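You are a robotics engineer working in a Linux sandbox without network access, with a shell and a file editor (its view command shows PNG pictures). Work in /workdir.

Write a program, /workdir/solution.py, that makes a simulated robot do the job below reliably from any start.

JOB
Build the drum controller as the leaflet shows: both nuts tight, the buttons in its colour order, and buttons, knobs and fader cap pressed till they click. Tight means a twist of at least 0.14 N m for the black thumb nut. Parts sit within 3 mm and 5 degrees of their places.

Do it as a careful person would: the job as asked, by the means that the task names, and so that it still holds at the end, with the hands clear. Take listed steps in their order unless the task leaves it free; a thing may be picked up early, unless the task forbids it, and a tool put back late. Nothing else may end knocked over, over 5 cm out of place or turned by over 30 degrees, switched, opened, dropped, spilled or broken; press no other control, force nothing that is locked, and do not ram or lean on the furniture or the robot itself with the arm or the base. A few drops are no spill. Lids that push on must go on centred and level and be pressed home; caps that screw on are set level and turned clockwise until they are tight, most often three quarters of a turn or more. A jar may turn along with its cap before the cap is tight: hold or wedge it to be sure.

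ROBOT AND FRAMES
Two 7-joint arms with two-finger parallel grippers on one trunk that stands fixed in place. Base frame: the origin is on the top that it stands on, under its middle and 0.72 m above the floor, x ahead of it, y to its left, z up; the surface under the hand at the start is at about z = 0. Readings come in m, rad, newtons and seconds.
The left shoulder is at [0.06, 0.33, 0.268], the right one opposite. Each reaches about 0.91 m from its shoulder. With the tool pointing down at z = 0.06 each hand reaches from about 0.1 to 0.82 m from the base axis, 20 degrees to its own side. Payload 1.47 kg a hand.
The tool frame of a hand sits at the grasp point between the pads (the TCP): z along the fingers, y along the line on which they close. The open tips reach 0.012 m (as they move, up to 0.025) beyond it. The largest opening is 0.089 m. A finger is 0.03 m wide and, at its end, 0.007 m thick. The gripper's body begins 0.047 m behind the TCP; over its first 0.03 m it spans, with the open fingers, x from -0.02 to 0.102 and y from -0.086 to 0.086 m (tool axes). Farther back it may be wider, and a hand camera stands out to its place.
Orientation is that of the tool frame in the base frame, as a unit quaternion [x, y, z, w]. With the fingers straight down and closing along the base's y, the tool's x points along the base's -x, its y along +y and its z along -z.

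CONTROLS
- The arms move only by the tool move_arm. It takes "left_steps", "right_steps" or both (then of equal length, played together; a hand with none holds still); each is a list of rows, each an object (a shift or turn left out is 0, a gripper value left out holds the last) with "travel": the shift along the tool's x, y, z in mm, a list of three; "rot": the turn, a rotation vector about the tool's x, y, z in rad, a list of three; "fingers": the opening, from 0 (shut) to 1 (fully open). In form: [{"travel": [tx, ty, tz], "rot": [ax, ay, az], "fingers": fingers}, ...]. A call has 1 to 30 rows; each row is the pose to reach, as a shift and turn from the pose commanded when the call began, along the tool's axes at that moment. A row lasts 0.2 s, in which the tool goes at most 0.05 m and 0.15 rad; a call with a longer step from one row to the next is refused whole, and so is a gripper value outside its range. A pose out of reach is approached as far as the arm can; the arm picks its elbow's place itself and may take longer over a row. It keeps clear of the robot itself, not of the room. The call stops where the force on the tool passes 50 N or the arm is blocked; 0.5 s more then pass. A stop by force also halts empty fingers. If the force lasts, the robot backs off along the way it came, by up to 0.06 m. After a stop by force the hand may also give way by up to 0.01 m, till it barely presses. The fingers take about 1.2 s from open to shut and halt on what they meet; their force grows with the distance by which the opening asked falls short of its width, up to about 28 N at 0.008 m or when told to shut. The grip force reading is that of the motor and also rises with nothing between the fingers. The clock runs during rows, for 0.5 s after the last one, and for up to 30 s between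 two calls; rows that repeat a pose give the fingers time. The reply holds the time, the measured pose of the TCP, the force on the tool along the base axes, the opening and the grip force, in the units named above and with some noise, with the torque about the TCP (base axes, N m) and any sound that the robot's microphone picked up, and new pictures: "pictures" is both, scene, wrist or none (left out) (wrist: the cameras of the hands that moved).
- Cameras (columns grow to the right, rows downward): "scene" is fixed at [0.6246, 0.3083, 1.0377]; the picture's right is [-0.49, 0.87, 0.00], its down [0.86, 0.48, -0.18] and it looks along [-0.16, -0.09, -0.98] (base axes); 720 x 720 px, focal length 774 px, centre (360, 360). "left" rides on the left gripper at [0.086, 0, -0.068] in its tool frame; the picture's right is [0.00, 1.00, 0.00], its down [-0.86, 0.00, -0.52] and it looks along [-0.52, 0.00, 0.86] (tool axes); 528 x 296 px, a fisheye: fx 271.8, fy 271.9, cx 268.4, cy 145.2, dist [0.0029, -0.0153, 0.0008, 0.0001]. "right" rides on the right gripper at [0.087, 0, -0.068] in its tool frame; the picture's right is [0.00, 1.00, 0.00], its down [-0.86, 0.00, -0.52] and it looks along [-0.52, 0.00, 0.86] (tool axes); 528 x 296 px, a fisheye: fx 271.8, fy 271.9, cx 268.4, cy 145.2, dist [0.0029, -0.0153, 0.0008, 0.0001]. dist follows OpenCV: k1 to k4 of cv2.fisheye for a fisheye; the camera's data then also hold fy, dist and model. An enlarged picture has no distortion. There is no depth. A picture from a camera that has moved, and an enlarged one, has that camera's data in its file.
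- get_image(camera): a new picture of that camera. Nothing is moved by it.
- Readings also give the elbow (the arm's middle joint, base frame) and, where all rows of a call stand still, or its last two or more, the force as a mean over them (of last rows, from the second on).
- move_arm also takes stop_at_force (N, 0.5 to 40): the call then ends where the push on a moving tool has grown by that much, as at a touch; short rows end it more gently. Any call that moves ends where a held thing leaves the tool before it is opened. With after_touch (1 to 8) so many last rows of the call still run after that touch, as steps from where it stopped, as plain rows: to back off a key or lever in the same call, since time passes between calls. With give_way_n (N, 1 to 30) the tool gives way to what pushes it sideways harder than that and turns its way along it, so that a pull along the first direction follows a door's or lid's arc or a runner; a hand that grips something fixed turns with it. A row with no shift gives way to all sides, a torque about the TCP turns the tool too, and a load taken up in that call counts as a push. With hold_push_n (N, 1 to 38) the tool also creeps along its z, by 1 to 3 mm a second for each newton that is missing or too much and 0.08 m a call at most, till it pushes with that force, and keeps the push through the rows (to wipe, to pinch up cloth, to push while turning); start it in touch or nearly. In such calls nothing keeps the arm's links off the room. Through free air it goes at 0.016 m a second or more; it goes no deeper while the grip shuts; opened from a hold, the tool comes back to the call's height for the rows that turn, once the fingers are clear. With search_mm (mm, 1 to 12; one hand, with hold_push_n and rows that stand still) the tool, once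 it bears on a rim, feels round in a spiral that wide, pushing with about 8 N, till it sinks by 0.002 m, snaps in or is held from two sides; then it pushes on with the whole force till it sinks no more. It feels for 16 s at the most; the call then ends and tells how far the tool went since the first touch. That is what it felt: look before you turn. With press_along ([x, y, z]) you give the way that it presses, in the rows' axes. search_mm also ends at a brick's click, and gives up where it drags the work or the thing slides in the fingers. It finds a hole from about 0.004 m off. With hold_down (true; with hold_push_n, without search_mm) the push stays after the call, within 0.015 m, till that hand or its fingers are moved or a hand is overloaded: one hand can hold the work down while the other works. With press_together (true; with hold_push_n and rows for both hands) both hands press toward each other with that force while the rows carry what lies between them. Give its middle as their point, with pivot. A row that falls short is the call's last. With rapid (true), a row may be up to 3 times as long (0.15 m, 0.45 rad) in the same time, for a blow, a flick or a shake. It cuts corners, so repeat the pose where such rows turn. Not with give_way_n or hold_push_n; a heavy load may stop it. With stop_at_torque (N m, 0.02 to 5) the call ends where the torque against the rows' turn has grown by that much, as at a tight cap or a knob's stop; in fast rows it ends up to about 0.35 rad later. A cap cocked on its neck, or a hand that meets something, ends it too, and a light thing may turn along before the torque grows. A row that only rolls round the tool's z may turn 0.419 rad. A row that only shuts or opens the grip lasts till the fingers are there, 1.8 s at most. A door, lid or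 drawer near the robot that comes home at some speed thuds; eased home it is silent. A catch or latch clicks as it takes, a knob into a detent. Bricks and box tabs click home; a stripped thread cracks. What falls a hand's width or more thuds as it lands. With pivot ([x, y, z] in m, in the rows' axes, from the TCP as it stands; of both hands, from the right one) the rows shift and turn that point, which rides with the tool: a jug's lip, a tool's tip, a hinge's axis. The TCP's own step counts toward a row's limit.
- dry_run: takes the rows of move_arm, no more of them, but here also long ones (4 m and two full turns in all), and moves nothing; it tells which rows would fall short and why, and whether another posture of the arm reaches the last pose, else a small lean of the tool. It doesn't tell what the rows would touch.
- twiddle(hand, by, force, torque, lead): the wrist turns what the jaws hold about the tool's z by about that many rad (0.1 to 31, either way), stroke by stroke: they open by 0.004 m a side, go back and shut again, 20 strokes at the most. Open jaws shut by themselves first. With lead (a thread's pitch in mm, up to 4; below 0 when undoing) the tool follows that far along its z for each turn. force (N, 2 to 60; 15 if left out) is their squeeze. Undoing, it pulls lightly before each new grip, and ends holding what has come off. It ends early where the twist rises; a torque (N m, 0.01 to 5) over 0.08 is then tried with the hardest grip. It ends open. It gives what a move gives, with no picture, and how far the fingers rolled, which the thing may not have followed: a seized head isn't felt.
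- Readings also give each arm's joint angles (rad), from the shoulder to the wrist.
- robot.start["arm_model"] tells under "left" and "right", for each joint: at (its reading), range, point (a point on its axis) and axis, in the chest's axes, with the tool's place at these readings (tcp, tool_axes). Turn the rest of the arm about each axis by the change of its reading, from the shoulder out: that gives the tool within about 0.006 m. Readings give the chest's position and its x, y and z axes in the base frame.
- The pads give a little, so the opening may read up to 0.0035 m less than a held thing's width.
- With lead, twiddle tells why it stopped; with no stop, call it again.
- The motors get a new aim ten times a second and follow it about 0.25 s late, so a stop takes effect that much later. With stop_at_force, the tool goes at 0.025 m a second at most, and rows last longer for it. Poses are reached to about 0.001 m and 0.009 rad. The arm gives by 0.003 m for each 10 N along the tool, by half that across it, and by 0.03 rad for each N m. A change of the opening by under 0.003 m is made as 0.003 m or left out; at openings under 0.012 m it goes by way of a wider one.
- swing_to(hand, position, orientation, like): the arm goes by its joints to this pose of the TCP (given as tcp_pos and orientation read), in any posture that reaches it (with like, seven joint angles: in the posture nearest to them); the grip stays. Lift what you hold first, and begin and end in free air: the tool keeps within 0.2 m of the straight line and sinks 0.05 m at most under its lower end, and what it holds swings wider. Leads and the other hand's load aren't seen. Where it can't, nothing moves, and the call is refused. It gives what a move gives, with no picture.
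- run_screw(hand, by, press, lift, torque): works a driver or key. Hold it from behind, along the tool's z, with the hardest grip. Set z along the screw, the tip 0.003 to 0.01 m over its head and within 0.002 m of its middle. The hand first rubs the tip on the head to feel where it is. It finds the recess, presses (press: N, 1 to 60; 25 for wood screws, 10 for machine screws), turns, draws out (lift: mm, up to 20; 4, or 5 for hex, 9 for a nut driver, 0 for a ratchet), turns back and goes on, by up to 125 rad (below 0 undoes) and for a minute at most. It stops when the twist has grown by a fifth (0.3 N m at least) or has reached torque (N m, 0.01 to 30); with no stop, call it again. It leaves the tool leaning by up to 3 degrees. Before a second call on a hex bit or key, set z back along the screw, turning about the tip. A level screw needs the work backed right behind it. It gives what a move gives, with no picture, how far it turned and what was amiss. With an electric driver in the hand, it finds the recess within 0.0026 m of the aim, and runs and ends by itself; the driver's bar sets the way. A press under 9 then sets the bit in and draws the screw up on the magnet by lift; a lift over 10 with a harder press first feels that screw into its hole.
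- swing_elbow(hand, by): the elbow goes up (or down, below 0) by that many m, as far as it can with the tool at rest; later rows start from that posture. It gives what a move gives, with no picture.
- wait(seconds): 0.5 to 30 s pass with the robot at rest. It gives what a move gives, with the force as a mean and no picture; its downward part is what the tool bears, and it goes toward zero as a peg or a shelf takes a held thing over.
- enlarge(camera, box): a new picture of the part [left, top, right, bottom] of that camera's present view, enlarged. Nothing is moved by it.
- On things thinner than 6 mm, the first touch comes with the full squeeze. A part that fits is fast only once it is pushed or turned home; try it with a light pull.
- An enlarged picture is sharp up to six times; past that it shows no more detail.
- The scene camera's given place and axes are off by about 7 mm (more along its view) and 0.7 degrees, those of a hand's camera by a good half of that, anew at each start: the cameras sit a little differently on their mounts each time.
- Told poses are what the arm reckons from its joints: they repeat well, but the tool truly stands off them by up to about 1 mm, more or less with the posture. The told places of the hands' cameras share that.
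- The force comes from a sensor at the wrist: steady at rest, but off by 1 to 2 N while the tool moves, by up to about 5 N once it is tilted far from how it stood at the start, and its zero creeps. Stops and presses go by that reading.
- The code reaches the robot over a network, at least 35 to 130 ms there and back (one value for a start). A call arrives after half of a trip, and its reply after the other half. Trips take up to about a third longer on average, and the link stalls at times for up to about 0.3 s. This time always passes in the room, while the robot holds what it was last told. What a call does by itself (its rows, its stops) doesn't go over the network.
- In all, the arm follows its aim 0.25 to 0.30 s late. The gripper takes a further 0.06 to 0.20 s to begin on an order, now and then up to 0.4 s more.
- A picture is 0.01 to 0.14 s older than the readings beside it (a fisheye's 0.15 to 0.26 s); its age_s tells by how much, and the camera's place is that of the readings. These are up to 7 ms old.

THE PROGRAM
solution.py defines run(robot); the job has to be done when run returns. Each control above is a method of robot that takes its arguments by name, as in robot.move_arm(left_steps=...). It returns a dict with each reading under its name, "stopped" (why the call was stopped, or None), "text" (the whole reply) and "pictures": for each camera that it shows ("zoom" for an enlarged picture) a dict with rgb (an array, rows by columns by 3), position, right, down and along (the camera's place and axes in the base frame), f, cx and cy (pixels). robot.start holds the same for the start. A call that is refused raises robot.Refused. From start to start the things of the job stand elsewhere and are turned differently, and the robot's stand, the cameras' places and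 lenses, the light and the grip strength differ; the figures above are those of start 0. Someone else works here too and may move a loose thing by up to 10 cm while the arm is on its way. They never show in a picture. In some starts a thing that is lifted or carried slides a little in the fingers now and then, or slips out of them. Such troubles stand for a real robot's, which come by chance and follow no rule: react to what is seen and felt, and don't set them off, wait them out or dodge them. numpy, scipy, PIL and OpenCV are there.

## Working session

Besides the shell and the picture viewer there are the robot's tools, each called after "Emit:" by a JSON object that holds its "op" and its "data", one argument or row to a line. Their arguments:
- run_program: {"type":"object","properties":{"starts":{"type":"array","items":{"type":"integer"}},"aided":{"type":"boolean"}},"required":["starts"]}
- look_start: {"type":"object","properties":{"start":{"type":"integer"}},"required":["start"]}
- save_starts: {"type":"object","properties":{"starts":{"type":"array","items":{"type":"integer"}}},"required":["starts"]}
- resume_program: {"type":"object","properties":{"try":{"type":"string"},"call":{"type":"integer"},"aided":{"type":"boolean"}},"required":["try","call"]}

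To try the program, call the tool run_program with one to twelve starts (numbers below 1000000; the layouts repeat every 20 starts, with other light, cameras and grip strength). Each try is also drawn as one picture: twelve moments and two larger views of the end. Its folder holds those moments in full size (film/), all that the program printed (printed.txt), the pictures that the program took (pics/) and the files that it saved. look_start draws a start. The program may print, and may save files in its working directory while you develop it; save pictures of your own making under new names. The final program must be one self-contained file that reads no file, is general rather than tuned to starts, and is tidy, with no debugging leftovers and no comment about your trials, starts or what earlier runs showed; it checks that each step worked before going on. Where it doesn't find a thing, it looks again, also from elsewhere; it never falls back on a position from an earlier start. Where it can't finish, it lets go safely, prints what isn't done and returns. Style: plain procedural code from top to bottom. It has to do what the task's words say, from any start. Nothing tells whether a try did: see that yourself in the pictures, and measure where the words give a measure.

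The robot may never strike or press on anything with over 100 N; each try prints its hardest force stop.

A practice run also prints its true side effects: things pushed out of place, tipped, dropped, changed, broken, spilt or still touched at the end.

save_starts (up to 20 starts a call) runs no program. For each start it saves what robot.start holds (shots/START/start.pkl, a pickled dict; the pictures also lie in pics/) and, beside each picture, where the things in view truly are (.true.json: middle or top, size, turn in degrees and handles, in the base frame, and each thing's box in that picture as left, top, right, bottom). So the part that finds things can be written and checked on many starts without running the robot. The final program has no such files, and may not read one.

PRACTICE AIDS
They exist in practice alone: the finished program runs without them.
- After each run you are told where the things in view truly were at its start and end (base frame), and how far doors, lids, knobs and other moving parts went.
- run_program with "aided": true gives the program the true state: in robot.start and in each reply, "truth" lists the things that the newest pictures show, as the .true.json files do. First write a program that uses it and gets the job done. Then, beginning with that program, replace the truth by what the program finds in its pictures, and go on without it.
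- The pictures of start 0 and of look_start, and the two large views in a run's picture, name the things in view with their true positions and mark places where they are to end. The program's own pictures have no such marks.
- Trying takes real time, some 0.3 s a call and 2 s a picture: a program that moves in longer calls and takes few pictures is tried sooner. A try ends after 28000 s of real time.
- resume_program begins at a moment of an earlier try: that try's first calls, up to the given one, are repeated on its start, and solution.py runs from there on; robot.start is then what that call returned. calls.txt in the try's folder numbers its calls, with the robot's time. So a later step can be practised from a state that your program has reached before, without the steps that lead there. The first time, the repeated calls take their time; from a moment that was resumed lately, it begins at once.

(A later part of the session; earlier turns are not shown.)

```bash
cd /workdir && cat src/70_parts.py src/75_grasp.py
```

```text
# ---------------------------------------------------------------- the small parts

def turned_piece(*rings):
    """The corners of a convex piece from its rings (radius, height) in millimetres."""
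    return np.vstack([at_height(radius * circle(32), z) for radius, z in rings]) * MM


def bevelled_block(half, bevel):
    """The corners of a block that stands on the origin, from its half sizes in millimetres."""
    signs = np.array([(x, y, z) for x in (-1, 1) for y in (-1, 1) for z in (-1, 1)])
    return (np.vstack([signs * (half - bevel * (1 - axis)) for axis in np.eye(3)]) + UP * half[2]) * MM


def all_round(pose, count=24, share=1.0):
    return [turn(z=yaw * share) @ pose for yaw in angles(count)]


def shape_of(name, pieces, **details):
    """A kind of part, made of convex pieces. Its details are
    rests: the turns in which it can lie;
    top: points on the rim of its top face and the directions in which the rim runs there;
    marks: the middles of faces, their normals, and whether they are dark (-1) or bright (1);
    waist: the heights between which it is widest;
    grip: the height of the fingertips and the opening when it is held from above;
    mouth, seat: the height of its foot over the plate as it starts to go in, and when home."""
    corners = np.vstack(pieces)
    height = corners[:, 2].max()
    return SimpleNamespace(name=name, pieces=pieces, corners=corners, height=height,
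                           middle=UP * height / 2, **details)


ON_END = [np.eye(4), turn(x=np.pi)]
BUTTON = shape_of(
    "button", [turned_piece((10.2, 0), (12, 1.8), (12, 18)), turned_piece((14.5, 18), (14.5, 20.1)),
               turned_piece((11.5, 20.1), (11.5, 29.1), (10.1, 30.6))],
    rests=ON_END + all_round(turn(y=81.5 * DEG)), top=(0.01 * circle(40), circle(40)), marks=[],
    waist=(0.018, 0.0201), grip=(0.0213, 0.023), mouth=0.0, rest=-0.017, seat=-0.018)
NUT = shape_of(
    "thumb nut", [turned_piece((6.85, 0), (6.85, 4)),
                  turned_piece((10.8, 4), (11.05, 4.8), (11.05, 13.1), (10.4, 13.95))],
    rests=ON_END + all_round(turn(y=90 * DEG)), top=(0.0104 * circle(40), circle(40)), marks=[],
    waist=(0.0048, 0.0131), grip=(0.004, 0.022), mouth=0.01, rest=0.006, seat=0.0)
KNOB = shape_of(
    "knob", [turned_piece((9.7, 0), (10.2, 1), (10.2, 15.4), (8.8, 17.1))],
    rests=ON_END + all_round(turn(y=90 * DEG), 12, 0.5), top=(0.0087 * circle(40), circle(40)),
    marks=[((0, 0, 0), -UP, -1), ((0, 0, 0.017), UP, 0)],
    waist=(0.001, 0.0154), grip=(0.004, 0.02), mouth=0.012, rest=0.003, seat=0.002)
CAP = shape_of(
    "fader cap", [bevelled_block((6.95, 10.9, 7.5), 0.4)],
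    rests=[rest for side in (turn(), turn(y=90 * DEG), turn(x=90 * DEG)) for rest in all_round(side, 14, 0.5)],
    top=rectangle_edge((0.0068, 0.0108), 1.5 * MM),
    marks=[((0, 0, 0), -UP, -1), ((0, 0, 0.015), UP, 1),
           ((0.007, 0, 0.0075), (1, 0, 0), 0), ((-0.007, 0, 0.0075), (-1, 0, 0), 0)],
    waist=(0.0005, 0.0145), grip=(0.003, 0.022), mouth=0.01, rest=0.003, seat=0.0016)
SHAPES = {"black": (NUT, CAP), "orange": (KNOB,),
          **{colour: (BUTTON,) for colour in ("red", "yellow", "white", "blue", "green")}}


def part_of(colour, shape, pose, score=1.0, exact=False):
    """A part as it was seen. The score tells how well it matched the pictures, and exact whether
    its pose is known well enough to take it."""
    return SimpleNamespace(colour=colour, shape=shape, pose=pose, score=score, exact=exact, moved=False)


def middle_of(part):
    return placed(part.pose, part.shape.middle)


def tilt_of(pose):
    return np.arccos(np.clip(pose[2, 2], -1, 1))


def part_solids(parts):
    solids = []
    for part in parts:
        for piece in part.shape.pieces:
            low, high = piece.min(0), piece.max(0)
            solids.append(box(part.pose, low, high) if part.shape is CAP
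                          else cylinder(part.pose, high[0], low[2], high[2]))
    return solids


def silhouette(shape, count=120):
    """The outline of a part, in the form that fit_outline asks for."""
    def outline(view, pose):
        hulls = []
        for piece in shape.pieces:
            corners = placed(pose, piece)
            corners = corners[cv2.convexHull(project(view, corners).astype(np.float32), returnPoints=False)[:, 0]]
            ahead = np.roll(corners, -1, 0)
            sides = project(view, ahead) - project(view, corners)
            hulls.append((corners, ahead, length(sides), unit(sides)[:, ::-1] * [-1, 1]))
        starts, ends, spans, normals = (np.concatenate(column) for column in zip(*hulls))
        way = (np.arange(count) + 0.5) / count * spans.sum()
        side = np.searchsorted(np.cumsum(spans), way)
        points = ends[side] + (starts - ends)[side] * ((np.cumsum(spans)[side] - way) / spans[side])[:, None]
        pixels, bare = project(view, points), np.ones(count, bool)
        for corners, _, _, inward in hulls:
            bare &= (pixels @ inward.T - np.sum(project(view, corners) * inward, 1)).min(1) < 0.05
        return points[bare], normals[side][bare]
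    return outline


def patch(view, point, step=0.5 * MM, size=160):
    """The part of a view around a point, at a fixed scale."""
    scale = 1 / (step * pixels_per_metre(view, point))
    corner = project(view, point) - size / 2 / scale
    pixels = corner + np.indices((size, size)).T / scale
    return SimpleNamespace(pose=view.pose, focal=view.focal * scale, centre=(view.centre - corner) * scale,
                           rgb=sample(cv2.GaussianBlur(view.rgb, (0, 0), 0.4 / scale), pixels, 0),
                           hidden=sample(view.hidden.astype(np.float32), pixels, 1) > 0)


def plate_masks(job, view):
    """The pixels of a view that show the laid face plate, and those that show its large holes."""
    if not job.laid:
        return False, False
    pixels = np.indices(view.hidden.shape).T
    points = placed(inverse(job.plate), on_plane(view, pixels, job.plate[2, 3]))[..., :2]
    return (np.all(np.abs(points) < PLATE_HALF, -1),
            length(points[..., None, :] - BUTTON_HOLES).min(-1) < 0.0122)


def edge_maps(job, view, colour):
    """For 16 directions, how much each pixel looks like an edge that leads into this colour.
    White differs too little from the face plate, so there the edge alone counts."""
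    image = shades(job, view, 0.6)
    mask = cv2.GaussianBlur(np.clip(0.5 + 4 * likeness(job, view)[colour], 0, 1), (0, 0), 0.8)
    (image_y, image_x), (mask_y, mask_x) = np.gradient(image, axis=(0, 1)), np.gradient(mask)
    on_plate, holes = plate_masks(job, view)
    hidden = ndimage.binary_dilation(view.hidden | holes & (colour == "black"), iterations=2)
    edge_share = np.where(on_plate & (colour == "white"), 0.5 + 0.5 * (mask > 0.3), 0.5)
    maps = []
    for x, y in circle(16):
        edge = length(x * image_x + y * image_y) - length(y * image_x - x * image_y)
        entry = x * mask_x + y * mask_y - np.abs(y * mask_x - x * mask_y)
        both = edge_share * np.clip(edge / 0.04, 0, 1) + (1 - edge_share) * np.clip(entry / 0.2, 0, 1)
        maps.append(cv2.GaussianBlur(np.where(hidden, 0.3, both), (0, 0), 0.8))
    return np.array(maps)


def match_outline(sights, shape, pose, shifts=np.zeros((1, 3))):
    """How well a part's outline lies on edge maps, from 0 to 1, for each shift of its pose."""
    scores = []
    for view, maps in sights:
        points, normals = silhouette(shape, 80)(view, pose)
        moves = project(view, points.mean(0) + shifts) - project(view, points.mean(0))
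        pixels = np.clip(project(view, points) + moves[:, None] + 0.5, 0, len(maps[0]) - 1).astype(int)
        directions = np.round(np.arctan2(normals[:, 1], normals[:, 0]) * 8 / np.pi).astype(int)
        scores.append(maps[directions, pixels[..., 1], pixels[..., 0]].mean(1))
    return np.mean(scores, 0)


def floors_near(job, point):
    """The heights of what a part near this point may lie on: the pins and the fitted parts, the
    plate, the board or the table."""
    heights = []
    for pose, half, steps in ((job.plate, PLATE_HALF, (0, 0.006, 0.012)), (job.board, BOARD_HALF, (0,))):
        outside = np.inf if pose is None else (np.abs(placed(inverse(pose), point)[:2]) - half).max()
        if outside < 0.02:
            heights += [pose[2, 3] + step for step in steps if step == 0 or outside < 0]
        if outside < -0.015:
            return heights
    return heights + [0.0]


def resting_poses(job, sights, colour, point):
    """The ways in which a part of this colour may lie near a point, the best match first."""
    shifts = grid_on(np.eye(4), (0.012, 0.012), MM).reshape(-1, 3)
    first = sights[0][0]
    found = []
    for shape in SHAPES[colour]:
        for rest in shape.rests:
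            for floor in floors_near(job, point):
                pose = rest @ shift(*-shape.middle)
                height = floor - placed(pose, shape.corners)[:, 2].min()
                pose = shift(*on_plane(first, project(first, point), height)) @ pose
                scores = match_outline(sights, shape, pose, shifts)
                found.append(part_of(colour, shape, shift(*shifts[scores.argmax()]) @ pose, scores.max()))
    return sorted(found, key=lambda part: -part.score)


def edge_sights(job, views, colour, point):
    return [(view, edge_maps(job, view, colour)) for view in (patch(view, point) for view in views)]


def fit_part(sights, shape, pose, leeway, reaches, with_top=True):
    """Fits a part's outline, and the rim of its top where that shows, to edges within reaches
    that are given in millimetres."""
    def outline(view, middle):
        lines = [silhouette(shape)(view, middle @ shift(*-shape.middle))]
        if with_top and unit(view.pose[:3, 3] - middle[:3, 3]) @ middle[:3, 2] > 0.3:
            lines.append(flat_outline(*shape.top)(view, middle @ shift(*shape.middle)))
        return [np.vstack(column) for column in zip(*lines)]
    middle, _ = fit_outline(pose @ shift(*shape.middle), sights, outline, np.array(reaches) * MM, leeway)
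    return middle @ shift(*-shape.middle)


def shade_sights(job, views):
    return [(view, 400 * shades(job, view)) for view in views]


def open_ground(job, view):
    """The pixels of a view in which a loose part could show."""
    pixels = np.indices((66, 66)).T * 8 + 3.5
    spots = np.stack([on_plane(view, pixels, z) for z in (0.012, 0.024, 0.036, 0.048, 0.1, 0.15)])
    on_board = placed(inverse(job.board), on_plane(view, pixels, 0))
    room = np.minimum.reduce([clearance(large_solids(job), spots).min(0) - 3 * MM,
                              on_board[..., 1] - TABLE_EDGE, on_plane(view, pixels, 0)[..., 0] - 0.04])
    return cv2.resize(room, view.hidden.shape) > 0


def blobs(view, mask):
    """Where the patches of a mask lie that have the size of a part."""
    scale = pixels_per_metre(view, on_plane(view, np.array(mask.shape) / 2, 0.02))
    disc = cv2.getStructuringElement(cv2.MORPH_ELLIPSE, (2 * round(1.5 * MM * scale) + 1,) * 2)
    mask = cv2.morphologyEx(cv2.morphologyEx(mask.astype(np.uint8), cv2.MORPH_CLOSE, disc), cv2.MORPH_OPEN, disc)
    _, _, boxes, middles = cv2.connectedComponentsWithStats(mask)
    return [on_plane(view, middle, 0.018) for middle, area in zip(middles[1:], boxes[1:, 4])
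            if 0.009 < np.sqrt(area) / scale < 0.06]


def spot_parts(job, view):
    """The loose parts that show in a view, roughly placed."""
    alike, ground = likeness(job, view), open_ground(job, view)
    found = []
    for colour in SHAPES:
        points = []
        for least in (0, 0.1, -0.1):
            points += [point for point in blobs(view, (alike[colour] > least) & ground)
                       if all(length(point - other) > 7 * MM for other in points)]
        found += [resting_poses(job, edge_sights(job, [view], colour, point), colour, point)[0] for point in points]
    return [part for part in found if part.score > 0.25]


def spot_on_plate(job, view, colour):
    """The likeliest places of a part that has fallen on the face plate."""
    points = grid_on(job.plate @ shift(z=0.012), np.subtract(PLATE_HALF, 0.01), 0.02).reshape(-1, 3)
    view = without_solids(view, part_solids(job.fitted) + handle_solids(job.plate))
    return distinct([resting_poses(job, edge_sights(job, [view], colour, point), colour, point)[0]
                     for point in points])[:3]


def seen_at(job, view, colour, place):
    """The part of this colour that shows at a place of the plate, or None. It is known by its
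    outline, a white button by the white that fills its hole."""
    shape = place.shape
    poses = [job.plate @ shift(*place.spot, foot) for foot in np.arange(shape.seat, shape.rest + MM / 2, MM)]
    sights = edge_sights(job, [view], colour, placed(poses[0], UP * shape.height))
    shifts = grid_on(np.eye(4), (MM, MM), MM / 2).reshape(-1, 3)
    scores = [match_outline(sights, shape, pose, shifts).max() for pose in poses]
    part = part_of(colour, shape, poses[np.argmax(scores)], max(scores), exact=True)
    if colour == "white":
        top = project(view, placed(part.pose, at_height([0.7 * shape.top[0]], shape.height)))
        part.score = np.mean(sample(likeness(job, view)[colour], top, 0) > 0)
    return part if part.score > 0.55 else None


def distinct(parts):
    """Of several sightings in one place, the best."""
    kept = []
    for part in sorted(parts, key=lambda part: -part.score - part.exact):
        if all(length((middle_of(part) - middle_of(other))[:2]) > 0.017 for other in kept):
            kept.append(part)
    return kept


def mark_misfit(views, shape, pose):
    """How badly the middles of a part's faces agree with its holes and lines, from 0 to 1."""
    misfits, weights = [0.25], [0.05]
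    for view in views:
        for middle, normal, expected in shape.marks:
            facing = unit(view.pose[:3, 3] - placed(pose, middle)) @ pose[:3, :3] @ normal
            if facing > 0.2:
                across = np.eye(3)[np.argsort(np.abs(normal))[:2]]
                spots = middle + np.stack([0.4 * circle(8), 5.7 * circle(8)]) * MM @ across
                inner, outer = np.median(sample(view.rgb, project(view, placed(pose, spots)), 0).mean(2), 1)
                misfits.append(min((np.clip(2 * np.log((inner + 6) / (outer + 6)), -1, 1) - expected) ** 2, 1))
                weights.append(facing)
    return np.average(misfits, weights=weights)


def look_alikes(shape, pose):
    """The poses in which a part has nearly the same outline."""
    quarters = {CAP.name: (0, 1, 2, 3), KNOB.name: (0, 2)}.get(shape.name, (0,))
    return [pose @ shift(*shape.middle) @ turn(y=k * np.pi / 2) @ shift(*-shape.middle) for k in quarters]


def gap_below(job, shape, pose):
    """How far a part would hover over what bears it, below zero where it would sink in."""
    return clearance(supports(job), placed(pose, shape.corners)).min()


def stood_upright(job, pose):
    floor = min(floors_near(job, pose[:3, 3]), key=lambda height: abs(height - pose[2, 3]))
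    return level_pose(*pose[:2, 3], floor, yaw_of(pose))


def identify(job, views, colour, point):
    """The score, shape and exact pose of the part of this colour near a point, from close views."""
    sights = edge_sights(job, views, colour, point)
    guesses = resting_poses(job, sights, colour, point)
    starts = [guesses[0]]
    for guess in guesses:
        if len(starts) < 6 and guess.score > 0.6 * guesses[0].score and not any(
                guess.shape is other.shape and np.trace(guess.pose[:3, :3].T @ other.pose[:3, :3]) > 2.5
                for other in starts):
            starts.append(guess)
    coarse, fine = shade_sights(job, [view for view, _ in sights]), shade_sights(job, views)
    found = []
    for start in starts:
        shape = start.shape
        rough = fit_part(coarse, shape, start.pose, LOOSE, (3, 3, 2, 2, 1.5, 1.5, 1), with_top=False)
        for pose in look_alikes(shape, rough):
            pose = fit_part(fine, shape, pose, LOOSE, (1, 0.7), with_top=False)
            pose = fit_part(fine, shape, pose, LOOSE, (0.7, 0.5, 0.5))
            if tilt_of(pose) < 7 * DEG:
                pose = fit_part(fine, shape, stood_upright(job, pose), LEVEL, (1, 0.7, 0.5))
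            score = (match_outline(sights, shape, pose)[0] - 0.2 * mark_misfit(views, shape, pose)
                     - 0.03 * np.clip(abs(gap_below(job, shape, pose)) / MM - 1, 0, 4))
            found.append((score, shape, pose))
    return max(found, key=lambda entry: entry[0])


# ---------------------------------------------------------------- planning grasps

def turn_onto(start, goal, short=0.0):
    """The least turn from one direction to another, stopping short by an angle."""
    angle = np.arccos(np.clip(start @ goal, -1, 1))
    return turn(*unit(np.cross(start, goal)) * (angle - short))


def shortfall(room, wanted):
    return np.clip(1 - room / wanted, 0, None) ** 2


def rate_tools(job, tools, width, without):
    """Postures and costs for tool poses close to things, the cost infinite where one won't do."""
    solids = obstacles(job, without)
    near = solids_near(solids, tools[:, :3, 3].mean(0), 0.3 + np.ptp(tools[:, :3, 3], axis=0).max())
    room = hand_room(near, tools, width)
    joints, costs = np.zeros((len(tools), 7)), np.full(len(tools), np.inf)
    free = room > 2 * MM
    if free.any():
        joints[free], costs[free] = postures(job, tools[free], solids)
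    return joints, costs + 3 * shortfall(room, 0.012)


def finger_cost(job, tools, width, without):
    near = solids_near(obstacles(job, without), tools[:, :3, 3].mean(0), 0.08 + np.ptp(tools[:, :3, 3], axis=0).max())
    room = np.minimum(finger_room(near, tools, width), finger_room(near, tools, width + SPARE_OPENING))
    return np.where(room > MM, 3 * shortfall(room, 4 * MM), np.inf)


def grip_from_above(shape, yaw):
    """The tool's pose in the frame of a part that it holds from above."""
    height, width = shape.grip
    return shift(z=height) @ hand_down(yaw) @ shift(z=-fingertip(width))


def plan_grasp(job, part):
    """A grasp from straight above on an upright part, or None."""
    if tilt_of(part.pose) > DEG:
        return None
    width = part.shape.grip[1]
    tools = np.array([part.pose @ grip_from_above(part.shape, yaw)
                      for yaw in angles(2 if part.shape is CAP else 36)])
    joints, costs = rate_tools(job, tools, width + SPARE_OPENING, part)
    costs += finger_cost(job, tools, width, part)
    best = costs.argmin()
    if np.isfinite(costs[best]):
        return SimpleNamespace(tool=tools[best], joints=joints[best], width=width, cost=costs[best])
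    return None


def closing_lines(part):
    """The near-level directions along which the jaws can close on a part, each with the width
    there and points, midway between the jaws, at which the pads would bear."""
    shape, axes = part.shape, part.pose[:3, :3]
    heights = np.linspace(*shape.waist, 5)
    if shape is CAP:
        lines = [(side * axes[:, 1], 0.022, [(x, 0, z) for x in (-0.0065, 0, 0.0065) for z in heights])
                 for side in (-1, 1)]
        lines += [(side * axes[:, 0], 0.014, [(0, y, z) for y in (-0.0105, 0, 0.0105) for z in heights])
                  for side in (-1, 1)]
    else:
        level = unit(np.cross(UP, axes[:, 2] + 1e-6 * axes[:, 0]))
        lines = [(placed(turn(*angle * axes[:, 2]), level), 2 * shape.corners[:, 0].max(), np.outer(heights, UP))
                 for angle in angles(24)]
    end_face = at_height(length(shape.pieces[0][:, :2]).min() * circle(12), shape.height / 2)
    lines += [(side * axes[:, 2], shape.height, end_face) for side in (-1, 1) if shape is not CAP]
    return [(line, width, placed(part.pose, points)) for line, width, points in lines if abs(line[2]) < 0.55]


def righting_turns(part, line):
    """The turns after which a part may be let go, each with a cost. A part that lies may be left
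    to tip the last of the way, and one on its head is first laid on its side. Where there is
    no room for either, it is moved as it is."""
    axis, tilt = part.pose[:3, 2], tilt_of(part.pose)
    if tilt < 55 * DEG:
        return [(turn_onto(axis, UP), 0)]
    turns = [(np.eye(4), 60 if part.moved else 15)]
    if abs(line @ axis) > 0.5:
        return turns
    if tilt < 125 * DEG:
        return turns + [(turn_onto(axis, UP, short * DEG), (short / 15) ** 2) for short in (0, 10, 15, 20)]
    return turns + [(turn_onto(side * unit(np.cross(line, axis)), UP, short * DEG), (short / 8) ** 2)
                    for side in (-1, 1) for short in (0, 8)]


def lean_cost(tool):
    lean = np.pi - tilt_of(tool)
    return lean ** 2 + (max(lean - 52 * DEG, 0) / (8 * DEG)) ** 2


def plan_moves(job, part):
    """Ways to take a part at any lean and to set it down the right way up, the best first."""
    leaning = []
    for line, width, points in closing_lines(part):
        down = unit(line * line[2] - UP)
        upright = pose_of(points.mean(0), np.transpose([np.cross(line, down), line, down]))
        leaning += [(upright @ turn(y=lean * DEG) @ shift(z=-fingertip(width)), width, points)
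                    for lean in range(-40, 61, 5)]
    joints, reach_costs = rate_tools(job, np.array([tool for tool, _, _ in leaning]), 0.035, part)
    offsets = np.array([shift(x * MM, 0, z * MM) for x in range(-10, 11, 2) for z in range(-4, 9)])
    moves = []
    for i in np.flatnonzero(np.isfinite(reach_costs)):
        tool, width, points = leaning[i]
        tools = tool @ offsets
        on_pad = carried(inverse(tools), points)
        inside = np.minimum(fingertip(width) - on_pad[..., 2], 0.015 - np.abs(on_pad[..., 0]))
        tools, inside = tools[inside.max(1) > 2.5 * MM], inside[inside.max(1) > 2.5 * MM]
        costs = (reach_costs[i] + lean_cost(tool) + 12 * shortfall(inside.max(1), 6 * MM)
                 + 2 * shortfall(np.clip(inside, 0, 6 * MM).mean(1), 6 * MM))
        fingers = np.vstack([finger_points(width)[:36], finger_points(width + SPARE_OPENING)[:36]])
        balls = hand_balls(width + SPARE_OPENING)
        for righting, tipping in righting_turns(part, tool[:3, 1]):
            foot = placed(righting @ part.pose, part.shape.corners)[:, 2].min()
            lowest = np.minimum(carried(righting @ tools, fingers)[..., 2].min(1) - 1.2 * MM,
                                (carried(righting @ tools, balls[:, :3])[..., 2] - balls[:, 3]).min(1) - 8 * MM)
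            drops = np.maximum(foot - lowest, 0)
            totals = costs + tipping + (drops / (3 * MM)) ** 2 + lean_cost(righting @ tool)
            if (drops < 7 * MM).any():
                moves.append(SimpleNamespace(tools=tools[drops < 7 * MM], costs=totals[drops < 7 * MM],
                                             drops=drops[drops < 7 * MM], righting=righting,
                                             joints=joints[i], width=width))
    chosen = []
    for move in sorted(moves, key=lambda move: move.costs.min()):
        if sum(other.cost < move.costs.min() for other in chosen) >= 6:
            break
        costs = move.costs + finger_cost(job, move.tools, move.width, part)
        best = costs.argmin()
        move.tool, move.drop, move.cost = move.tools[best], move.drops[best], costs[best]
        if np.isfinite(move.cost):
            chosen.append(move)
    return sorted(chosen, key=lambda move: move.cost)


def free_spots(job, part):
    """Places on the board, in easy reach, with the most room around them."""
    spots = grid_on(job.board, np.subtract(BOARD_HALF, 0.045), 0.015).reshape(-1, 3)
    reach = length((spots - job.arm.point[0])[:, :2])
    spots = spots[(reach > 0.27) & (reach < 0.62)]
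    solids = large_solids(job) + rail_solids(job) + part_solids(other for other in job.parts if other is not part)
    room = clearance(solids, spots + 0.012 * UP)
    chosen = []
    while len(chosen) < 10 and room.max() > 0.03:
        chosen.append((spots[room.argmax()], room.max()))
        room[length(spots - chosen[-1][0]) < 0.025] = 0
    return chosen


def plan_setting_down(job, part, move):
    """Where and how turned the tool lets go of a part that it moves, or None."""
    pose = move.righting @ part.pose
    foot = placed(pose, part.shape.corners)[:, 2].min()
    tool = shift(*-placed(pose, part.shape.middle)[:2], move.drop - foot) @ move.righting @ move.tool
    spots = free_spots(job, part)
    if not spots:
        return None
    tools = np.array([turned for spot, _ in spots for turned in shift(*spot) @ all_round(tool, 18)])
    joints, costs = rate_tools(job, tools, move.width + SPARE_OPENING, part)
    costs += finger_cost(job, tools, move.width, part)
    costs += np.repeat([8 * shortfall(room, 0.07) for _, room in spots], 18)
    best = costs.argmin()
    if np.isfinite(costs[best]):
        return SimpleNamespace(tool=tools[best], joints=joints[best], cost=costs[best])
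    return None
```

```bash
cd /workdir && cat src/80_stock.py src/82_handling.py
```

```text
# ---------------------------------------------------------------- taking stock

def locate_board(job):
    """Finds the board in the fixed camera's picture, with the arm elsewhere if need be."""
    for bearing in (None, 45 * DEG, -20 * DEG):
        if bearing is not None:
            travel(job, shift(*job.arm.point[0, :2]) @ turn(z=bearing) @ shift(0.3, 0, 0.42) @ hand_down(0))
        job.board = find_board(scene_view(job))
        if job.board is not None:
            job.leaflet = leaflet_solid(job.board @ shift(0, 0.16, -BOARD_TOP), -0.45, 0.35)
            return
    raise Trouble("the work board was not found")


def survey(job, stations, distance=0.3):
    """Yields views from high over these places on the board, and the points looked at."""
    for point in placed(job.board, at_height(stations, 0)):
        try:
            look_down_at(job, point, distance)
        except Trouble:
            continue
        yield hand_view(job, point, 0.53 * distance), point


def locate_case(job):
    """Finds the case by its contact rings and calibrates the camera on them."""
    for view, point in survey(job, MIDDLE_STATIONS, 0.33):
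        case = find_case(view, point)[0]
        if case is not None:
            job.case = case
            calibrate_camera(job)
            return
    raise Trouble("the case was not found")


def locate_plate(job, expected):
    """Finds the face plate near where it is expected, or wherever else it has come to lie."""
    stations = [placed(inverse(job.board), expected[:3, 3])[:2], *MIDDLE_STATIONS]
    for view, point in survey(job, stations, 0.32):
        starts = [search_plate(view, (*point[:2], z), angles(240)) for z in (0.014, 0.026, 0.046, 0.062)]
        plate, share = max((fit_loose_plate(view, start) for start in starts), key=lambda fit: fit[1])
        if share > 0.6:
            job.plate = plate
            return
    raise Trouble("the face plate was not found")


def move_work(job, plate):
    """Notes that the laid plate, and with it the case and what is fitted, stands at this pose."""
    for part in job.fitted:
        part.pose = plate @ inverse(job.plate) @ part.pose
    job.plate, job.case = plate, plate @ shift(z=-PLATE_THICK)


def refit_work(job, view, guess):
    """Corrects the pose of the laid plate from a view. Tells whether it showed near the guess."""
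    before = job.plate
    move_work(job, level_pose(*guess[:2, 3], PLATE_TOP, yaw_of(guess)))
    held = [] if job.held is None else [part_of(job.held.colour, job.held.shape, held_pose(job))]
    view = without_solids(view, part_solids(job.fitted + held) + pin_solids(job.case))
    plate, share = fit_plate(view, job.plate, NEAR_LEVEL, (3, 2, 2, 1, 0.7))
    move_work(job, plate if share > 0.55 else before)
    return share > 0.55


def look_at_work(job):
    """Finds the case with its plate again, also if it has been moved. Gives the view of it."""
    stations = [placed(inverse(job.board), job.plate[:3, 3])[:2], *MIDDLE_STATIONS]
    yaws = yaw_of(job.plate) + np.radians(np.arange(-87, 88, 1.5))
    for view, point in survey(job, stations):
        if (refit_work(job, view, job.plate)
                or refit_work(job, view, search_plate(view, (*point[:2], PLATE_TOP), yaws))):
            return view
    raise Trouble("the face plate was not seen on the case")


def look_closely(job, part, earlier):
    """A close view of a part: the first from above, further ones from well apart."""
    point = middle_of(part)
    tools = looking_poses(job, point, 0.17, angles(18), np.radians([40, 25, 10, -5, -20, -35]))
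    sides = unit(carried(tools, job.mount[None, :3, 3])[:, 0] - point)
    lines = point + sides[:, None] * np.linspace(0.015, 0.1, 12)[:, None]
    penalties = 6 * shortfall(clearance(obstacles(job, part), lines).min(1), 0.012)
    if earlier:
        before = unit(np.array([view.pose[:3, 3] for view in earlier]) - point)
        penalties += 8 * shortfall(np.arccos(np.clip(sides @ before.T, -1, 1)).min(1), 50 * DEG) - sides[:, 2]
        if len(earlier) > 1:
            penalties -= 3 * np.abs(sides @ part.pose[:3, 2])
    else:
        penalties -= 4 * sides[:, 2]
    go_to_best(job, tools, penalties)
    return without_solids(hand_view(job, point, 0.04), part_solids(job.fitted))


def inspect(job, part):
    """Learns from close by what a part is and how it lies, or strikes it off the list."""
    views = []
    try:
        while len(views) < (2 if tilt_of(part.pose) < DEG else 3):
            views.append(look_closely(job, part, views))
            if len(views) > 1:
                part.score, part.shape, part.pose = identify(job, views, part.colour, middle_of(part))
    except Trouble:
        part.score = 0
    part.exact = part.score > 0.42
    job.parts = distinct([other for other in job.parts if other is not part or part.exact])


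def missing_colours(job):
    """The colours of which parts are not accounted for."""
    counts = Counter((place.colour, place.shape.name) for place in PLACES)
    counts -= Counter((part.colour, part.shape.name) for part in job.parts + job.fitted if part.exact)
    return sorted({colour for colour, _ in counts})


def follow_up(job, sightings):
    """Inspects sightings, the clear ones first, for as long as parts of their colour are missing."""
    job.parts = distinct(job.parts + sightings)
    for part in sorted(job.parts, key=lambda part: (-min(part.score, 0.5), middle_of(part) @ job.board[:3, 0])):
        if not part.exact and part.colour in missing_colours(job):
            inspect(job, part)
    job.parts = [part for part in job.parts if part.exact]


def take_stock(job, views):
    """Lists the loose parts. Those that are known and still there need no close look."""
    sightings = [part for view in views for part in spot_parts(job, view)]
    for part in job.parts:
        part.exact &= any(sighting.colour == part.colour and length(middle_of(sighting) - middle_of(part)) < 4 * MM
                          for sighting in sightings)
    follow_up(job, sightings)


def search_parts(job):
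    """Seeks missing parts: at the free places of the face plate, on the board, all over the
    plate and around the board."""
    set_fingers(job, FULL_OPENING)
    work = look_at_work(job)
    for colour in missing_colours(job):
        sitting = [seen_at(job, work, colour, place) for place in PLACES[len(job.fitted):]
                   if SHAPES[place.colour] == SHAPES[colour]]
        job.parts = distinct(job.parts + [part for part in sitting if part is not None])
    if missing_colours(job):
        take_stock(job, [view for view, _ in survey(job, STATIONS)])
    for colour in missing_colours(job):
        follow_up(job, spot_on_plate(job, work, colour))
    if missing_colours(job):
        follow_up(job, [part for view, _ in survey(job, OUTER_STATIONS) for part in spot_parts(job, view)])


def look_around(job):
    """Finds the board, the case, the leaflet, the face plate and the loose parts."""
    park_right_arm(job)
    locate_board(job)
    locate_case(job)
    views = [view for view, _ in survey(job, STATIONS)]
    if len(views) < 4:
        raise Trouble("too little of the work board is in reach")
    job.board_rgb = board_colour(views, job.board)
    job.board = fit_board(views, job.board)[0]
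    job.leaflet = find_leaflet(job, views) or job.leaflet
    locate_plate(job, job.board @ shift(*PLATE_ON_RAILS))
    take_stock(job, views)


# ---------------------------------------------------------------- taking and moving parts

def shut_on(job, width):
    set_fingers(job, 0)
    if abs(opening(job) - width) > 3.5 * MM:
        raise Trouble("the fingers did not shut on the thing")
    job.grip_width = opening(job)


def check_grip(job):
    if abs(opening(job) - job.grip_width) > 3 * MM:
        raise Trouble("the thing slipped in the fingers")


def lifted(tool, height):
    """The tool moved as nearly upward as lets its jaws pass by what stands between them."""
    return shift(*height * unit(UP - tool[:3, 1] * tool[2, 1])) @ tool


def held_pose(job):
    return tool_pose(job) @ job.in_tool


def look_in_hand(job):
    """Measures how the held part sits between the fingers. Gives how far it has slid."""
    part, before = job.held, job.in_tool
    view = hand_view(job, placed(held_pose(job), part.shape.middle), 0.035)
    view.pose = job.mount @ job.correction
    job.in_tool = fit_part(shade_sights(job, [view]), part.shape, before, IN_FINGERS, (2, 1.5, 1, 0.7))
    part.pose = held_pose(job)
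    return length(placed(job.in_tool, part.shape.corners) - placed(before, part.shape.corners)).max()


def take_hold(job, part, grasp):
    """Shuts the fingers on a part with a planned grasp, after a last look from just above it."""
    above = lifted(grasp.tool, 0.035)
    set_fingers(job, grasp.width + SPARE_OPENING)
    travel(job, above, posture_near(job, grasp.joints, above))
    job.tare = rest(job)
    view = hand_view(job, middle_of(part), 0.04)
    leeway = LEVEL * [1, 1, 0, 0, 0, part.shape is CAP and tilt_of(part.pose) < DEG]
    pose = fit_part(shade_sights(job, [view]), part.shape, part.pose, leeway, (2, 1.5, 1, 0.7))
    score = match_outline(edge_sights(job, [view], part.colour, middle_of(part)), part.shape, pose)[0]
    if score < 0.33 or length(pose[:3, 3] - part.pose[:3, 3]) > 4 * MM:
        part.exact = False
        raise Trouble(f"the {part.shape.name} is no longer where it was")
    tool = pose @ inverse(part.pose) @ grasp.tool
    part.pose, part.exact = pose, False
    if glide(job, tool, 5 * MM, touch=5):
        raise Trouble(f"the fingers met something beside the {part.shape.name}")
    shut_on(job, grasp.width)
    off_middle = (inverse(tool_pose(job)) @ tool)[1, 3]
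    job.held, job.in_tool = part, shift(y=-off_middle) @ inverse(tool_pose(job)) @ pose
    job.parts = [other for other in job.parts if other is not part]


def is_fast(job):
    """Whether the held part sits at a place of the plate and withstands a light pull."""
    foot = placed(inverse(job.plate), held_pose(job)[:3, 3])
    if foot[2] > job.held.shape.mouth + 2 * MM or all(length(foot[:2] - place.spot) > 6 * MM for place in PLACES):
        return False
    start = job.aim
    glide(job, lifted(start, 3 * MM), MM)
    fast = job.tare - rest(job, 0.5) > 1.5
    glide(job, start, MM, touch=12)
    return fast


def lift(job):
    glide(job, lifted(job.aim, 0.035), 8 * MM)
    check_grip(job)


def carry(job, goal, joints):
    """Carries the held part to a tool pose, in a posture near the given one."""
    travel(job, goal, posture_near(job, joints, goal), placed(job.in_tool, job.held.shape.corners[::3]))
    job.tare = rest(job)
    check_grip(job)


def let_go(job, height=0.04):
    """Opens the fingers a little and draws them up and away."""
    job.held = job.plate_grip = None
    set_fingers(job, opening(job) + SPARE_OPENING)
    glide(job, lifted(job.aim, height), 8 * MM)


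def set_down(job, place):
    """Lowers the held part to a planned tool pose, lets go, and looks how it then lies."""
    part = job.held
    carry(job, shift(z=0.03) @ place.tool, place.joints)
    if not glide(job, shift(z=6 * MM) @ place.tool, 5 * MM, touch=4):
        glide(job, place.tool, MM, touch=3)
    part.pose, part.moved = held_pose(job), True
    job.parts.append(part)
    let_go(job)
    inspect(job, part)


def put_aside(job):
    """Sets the held part down on a free place."""
    part = job.held
    part.pose = held_pose(job)
    righting = turn_onto(part.pose[:3, 2], UP) if tilt_of(part.pose) < 25 * DEG else np.eye(4)
    move = SimpleNamespace(tool=tool_pose(job), width=opening(job), righting=righting)
    for move.drop in (0, 3 * MM, 6 * MM):
        place = plan_setting_down(job, part, move)
        if place is not None:
            set_down(job, place)
            return
    raise Trouble(f"there is no place to set the {part.shape.name} down")


def stand_in_reach(job, wanted):
    """Moves a part that can't be taken from above to a free place, upright if that can be.
    Where no grasp reaches it, a neighbour is moved out of the way."""
    for part in sorted(job.parts, key=lambda part: length(middle_of(part) - middle_of(wanted)))[:3]:
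        plans = [(move, plan_setting_down(job, part, move)) for move in plan_moves(job, part)[:6]]
        plans = [(move, place) for move, place in plans if place is not None]
        if plans:
            move, place = min(plans, key=lambda plan: plan[0].cost + plan[1].cost)
            take_hold(job, part, move)
            lift(job)
            set_down(job, place)
            return
    raise Trouble(f"no grasp reaches the {wanted.shape.name}")


def choose_part(job, place):
    """The nearest loose part that belongs at a place. Looks again while any part is missing."""
    if missing_colours(job):
        search_parts(job)
    parts = [part for part in job.parts if part.colour == place.colour and part.shape is place.shape]
    if not parts:
        raise Trouble(f"no {place.colour} {place.shape.name} was found")
    return min(parts, key=lambda part: distance_to_spot(job, part, place.spot))


def distance_to_spot(job, part, spot):
    return length(placed(inverse(job.plate), part.pose[:3, 3])[:2] - spot)


def fetch(job, place):
    """Ends with the fingers shut from above on an upright part for this place."""
    for _ in range(6):
        part = choose_part(job, place)
        grasp = plan_grasp(job, part)
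        if grasp is not None:
            take_hold(job, part, grasp)
            look_in_hand(job)
            return
        stand_in_reach(job, part)
    raise Trouble(f"the {place.shape.name} would not stand upright")
```

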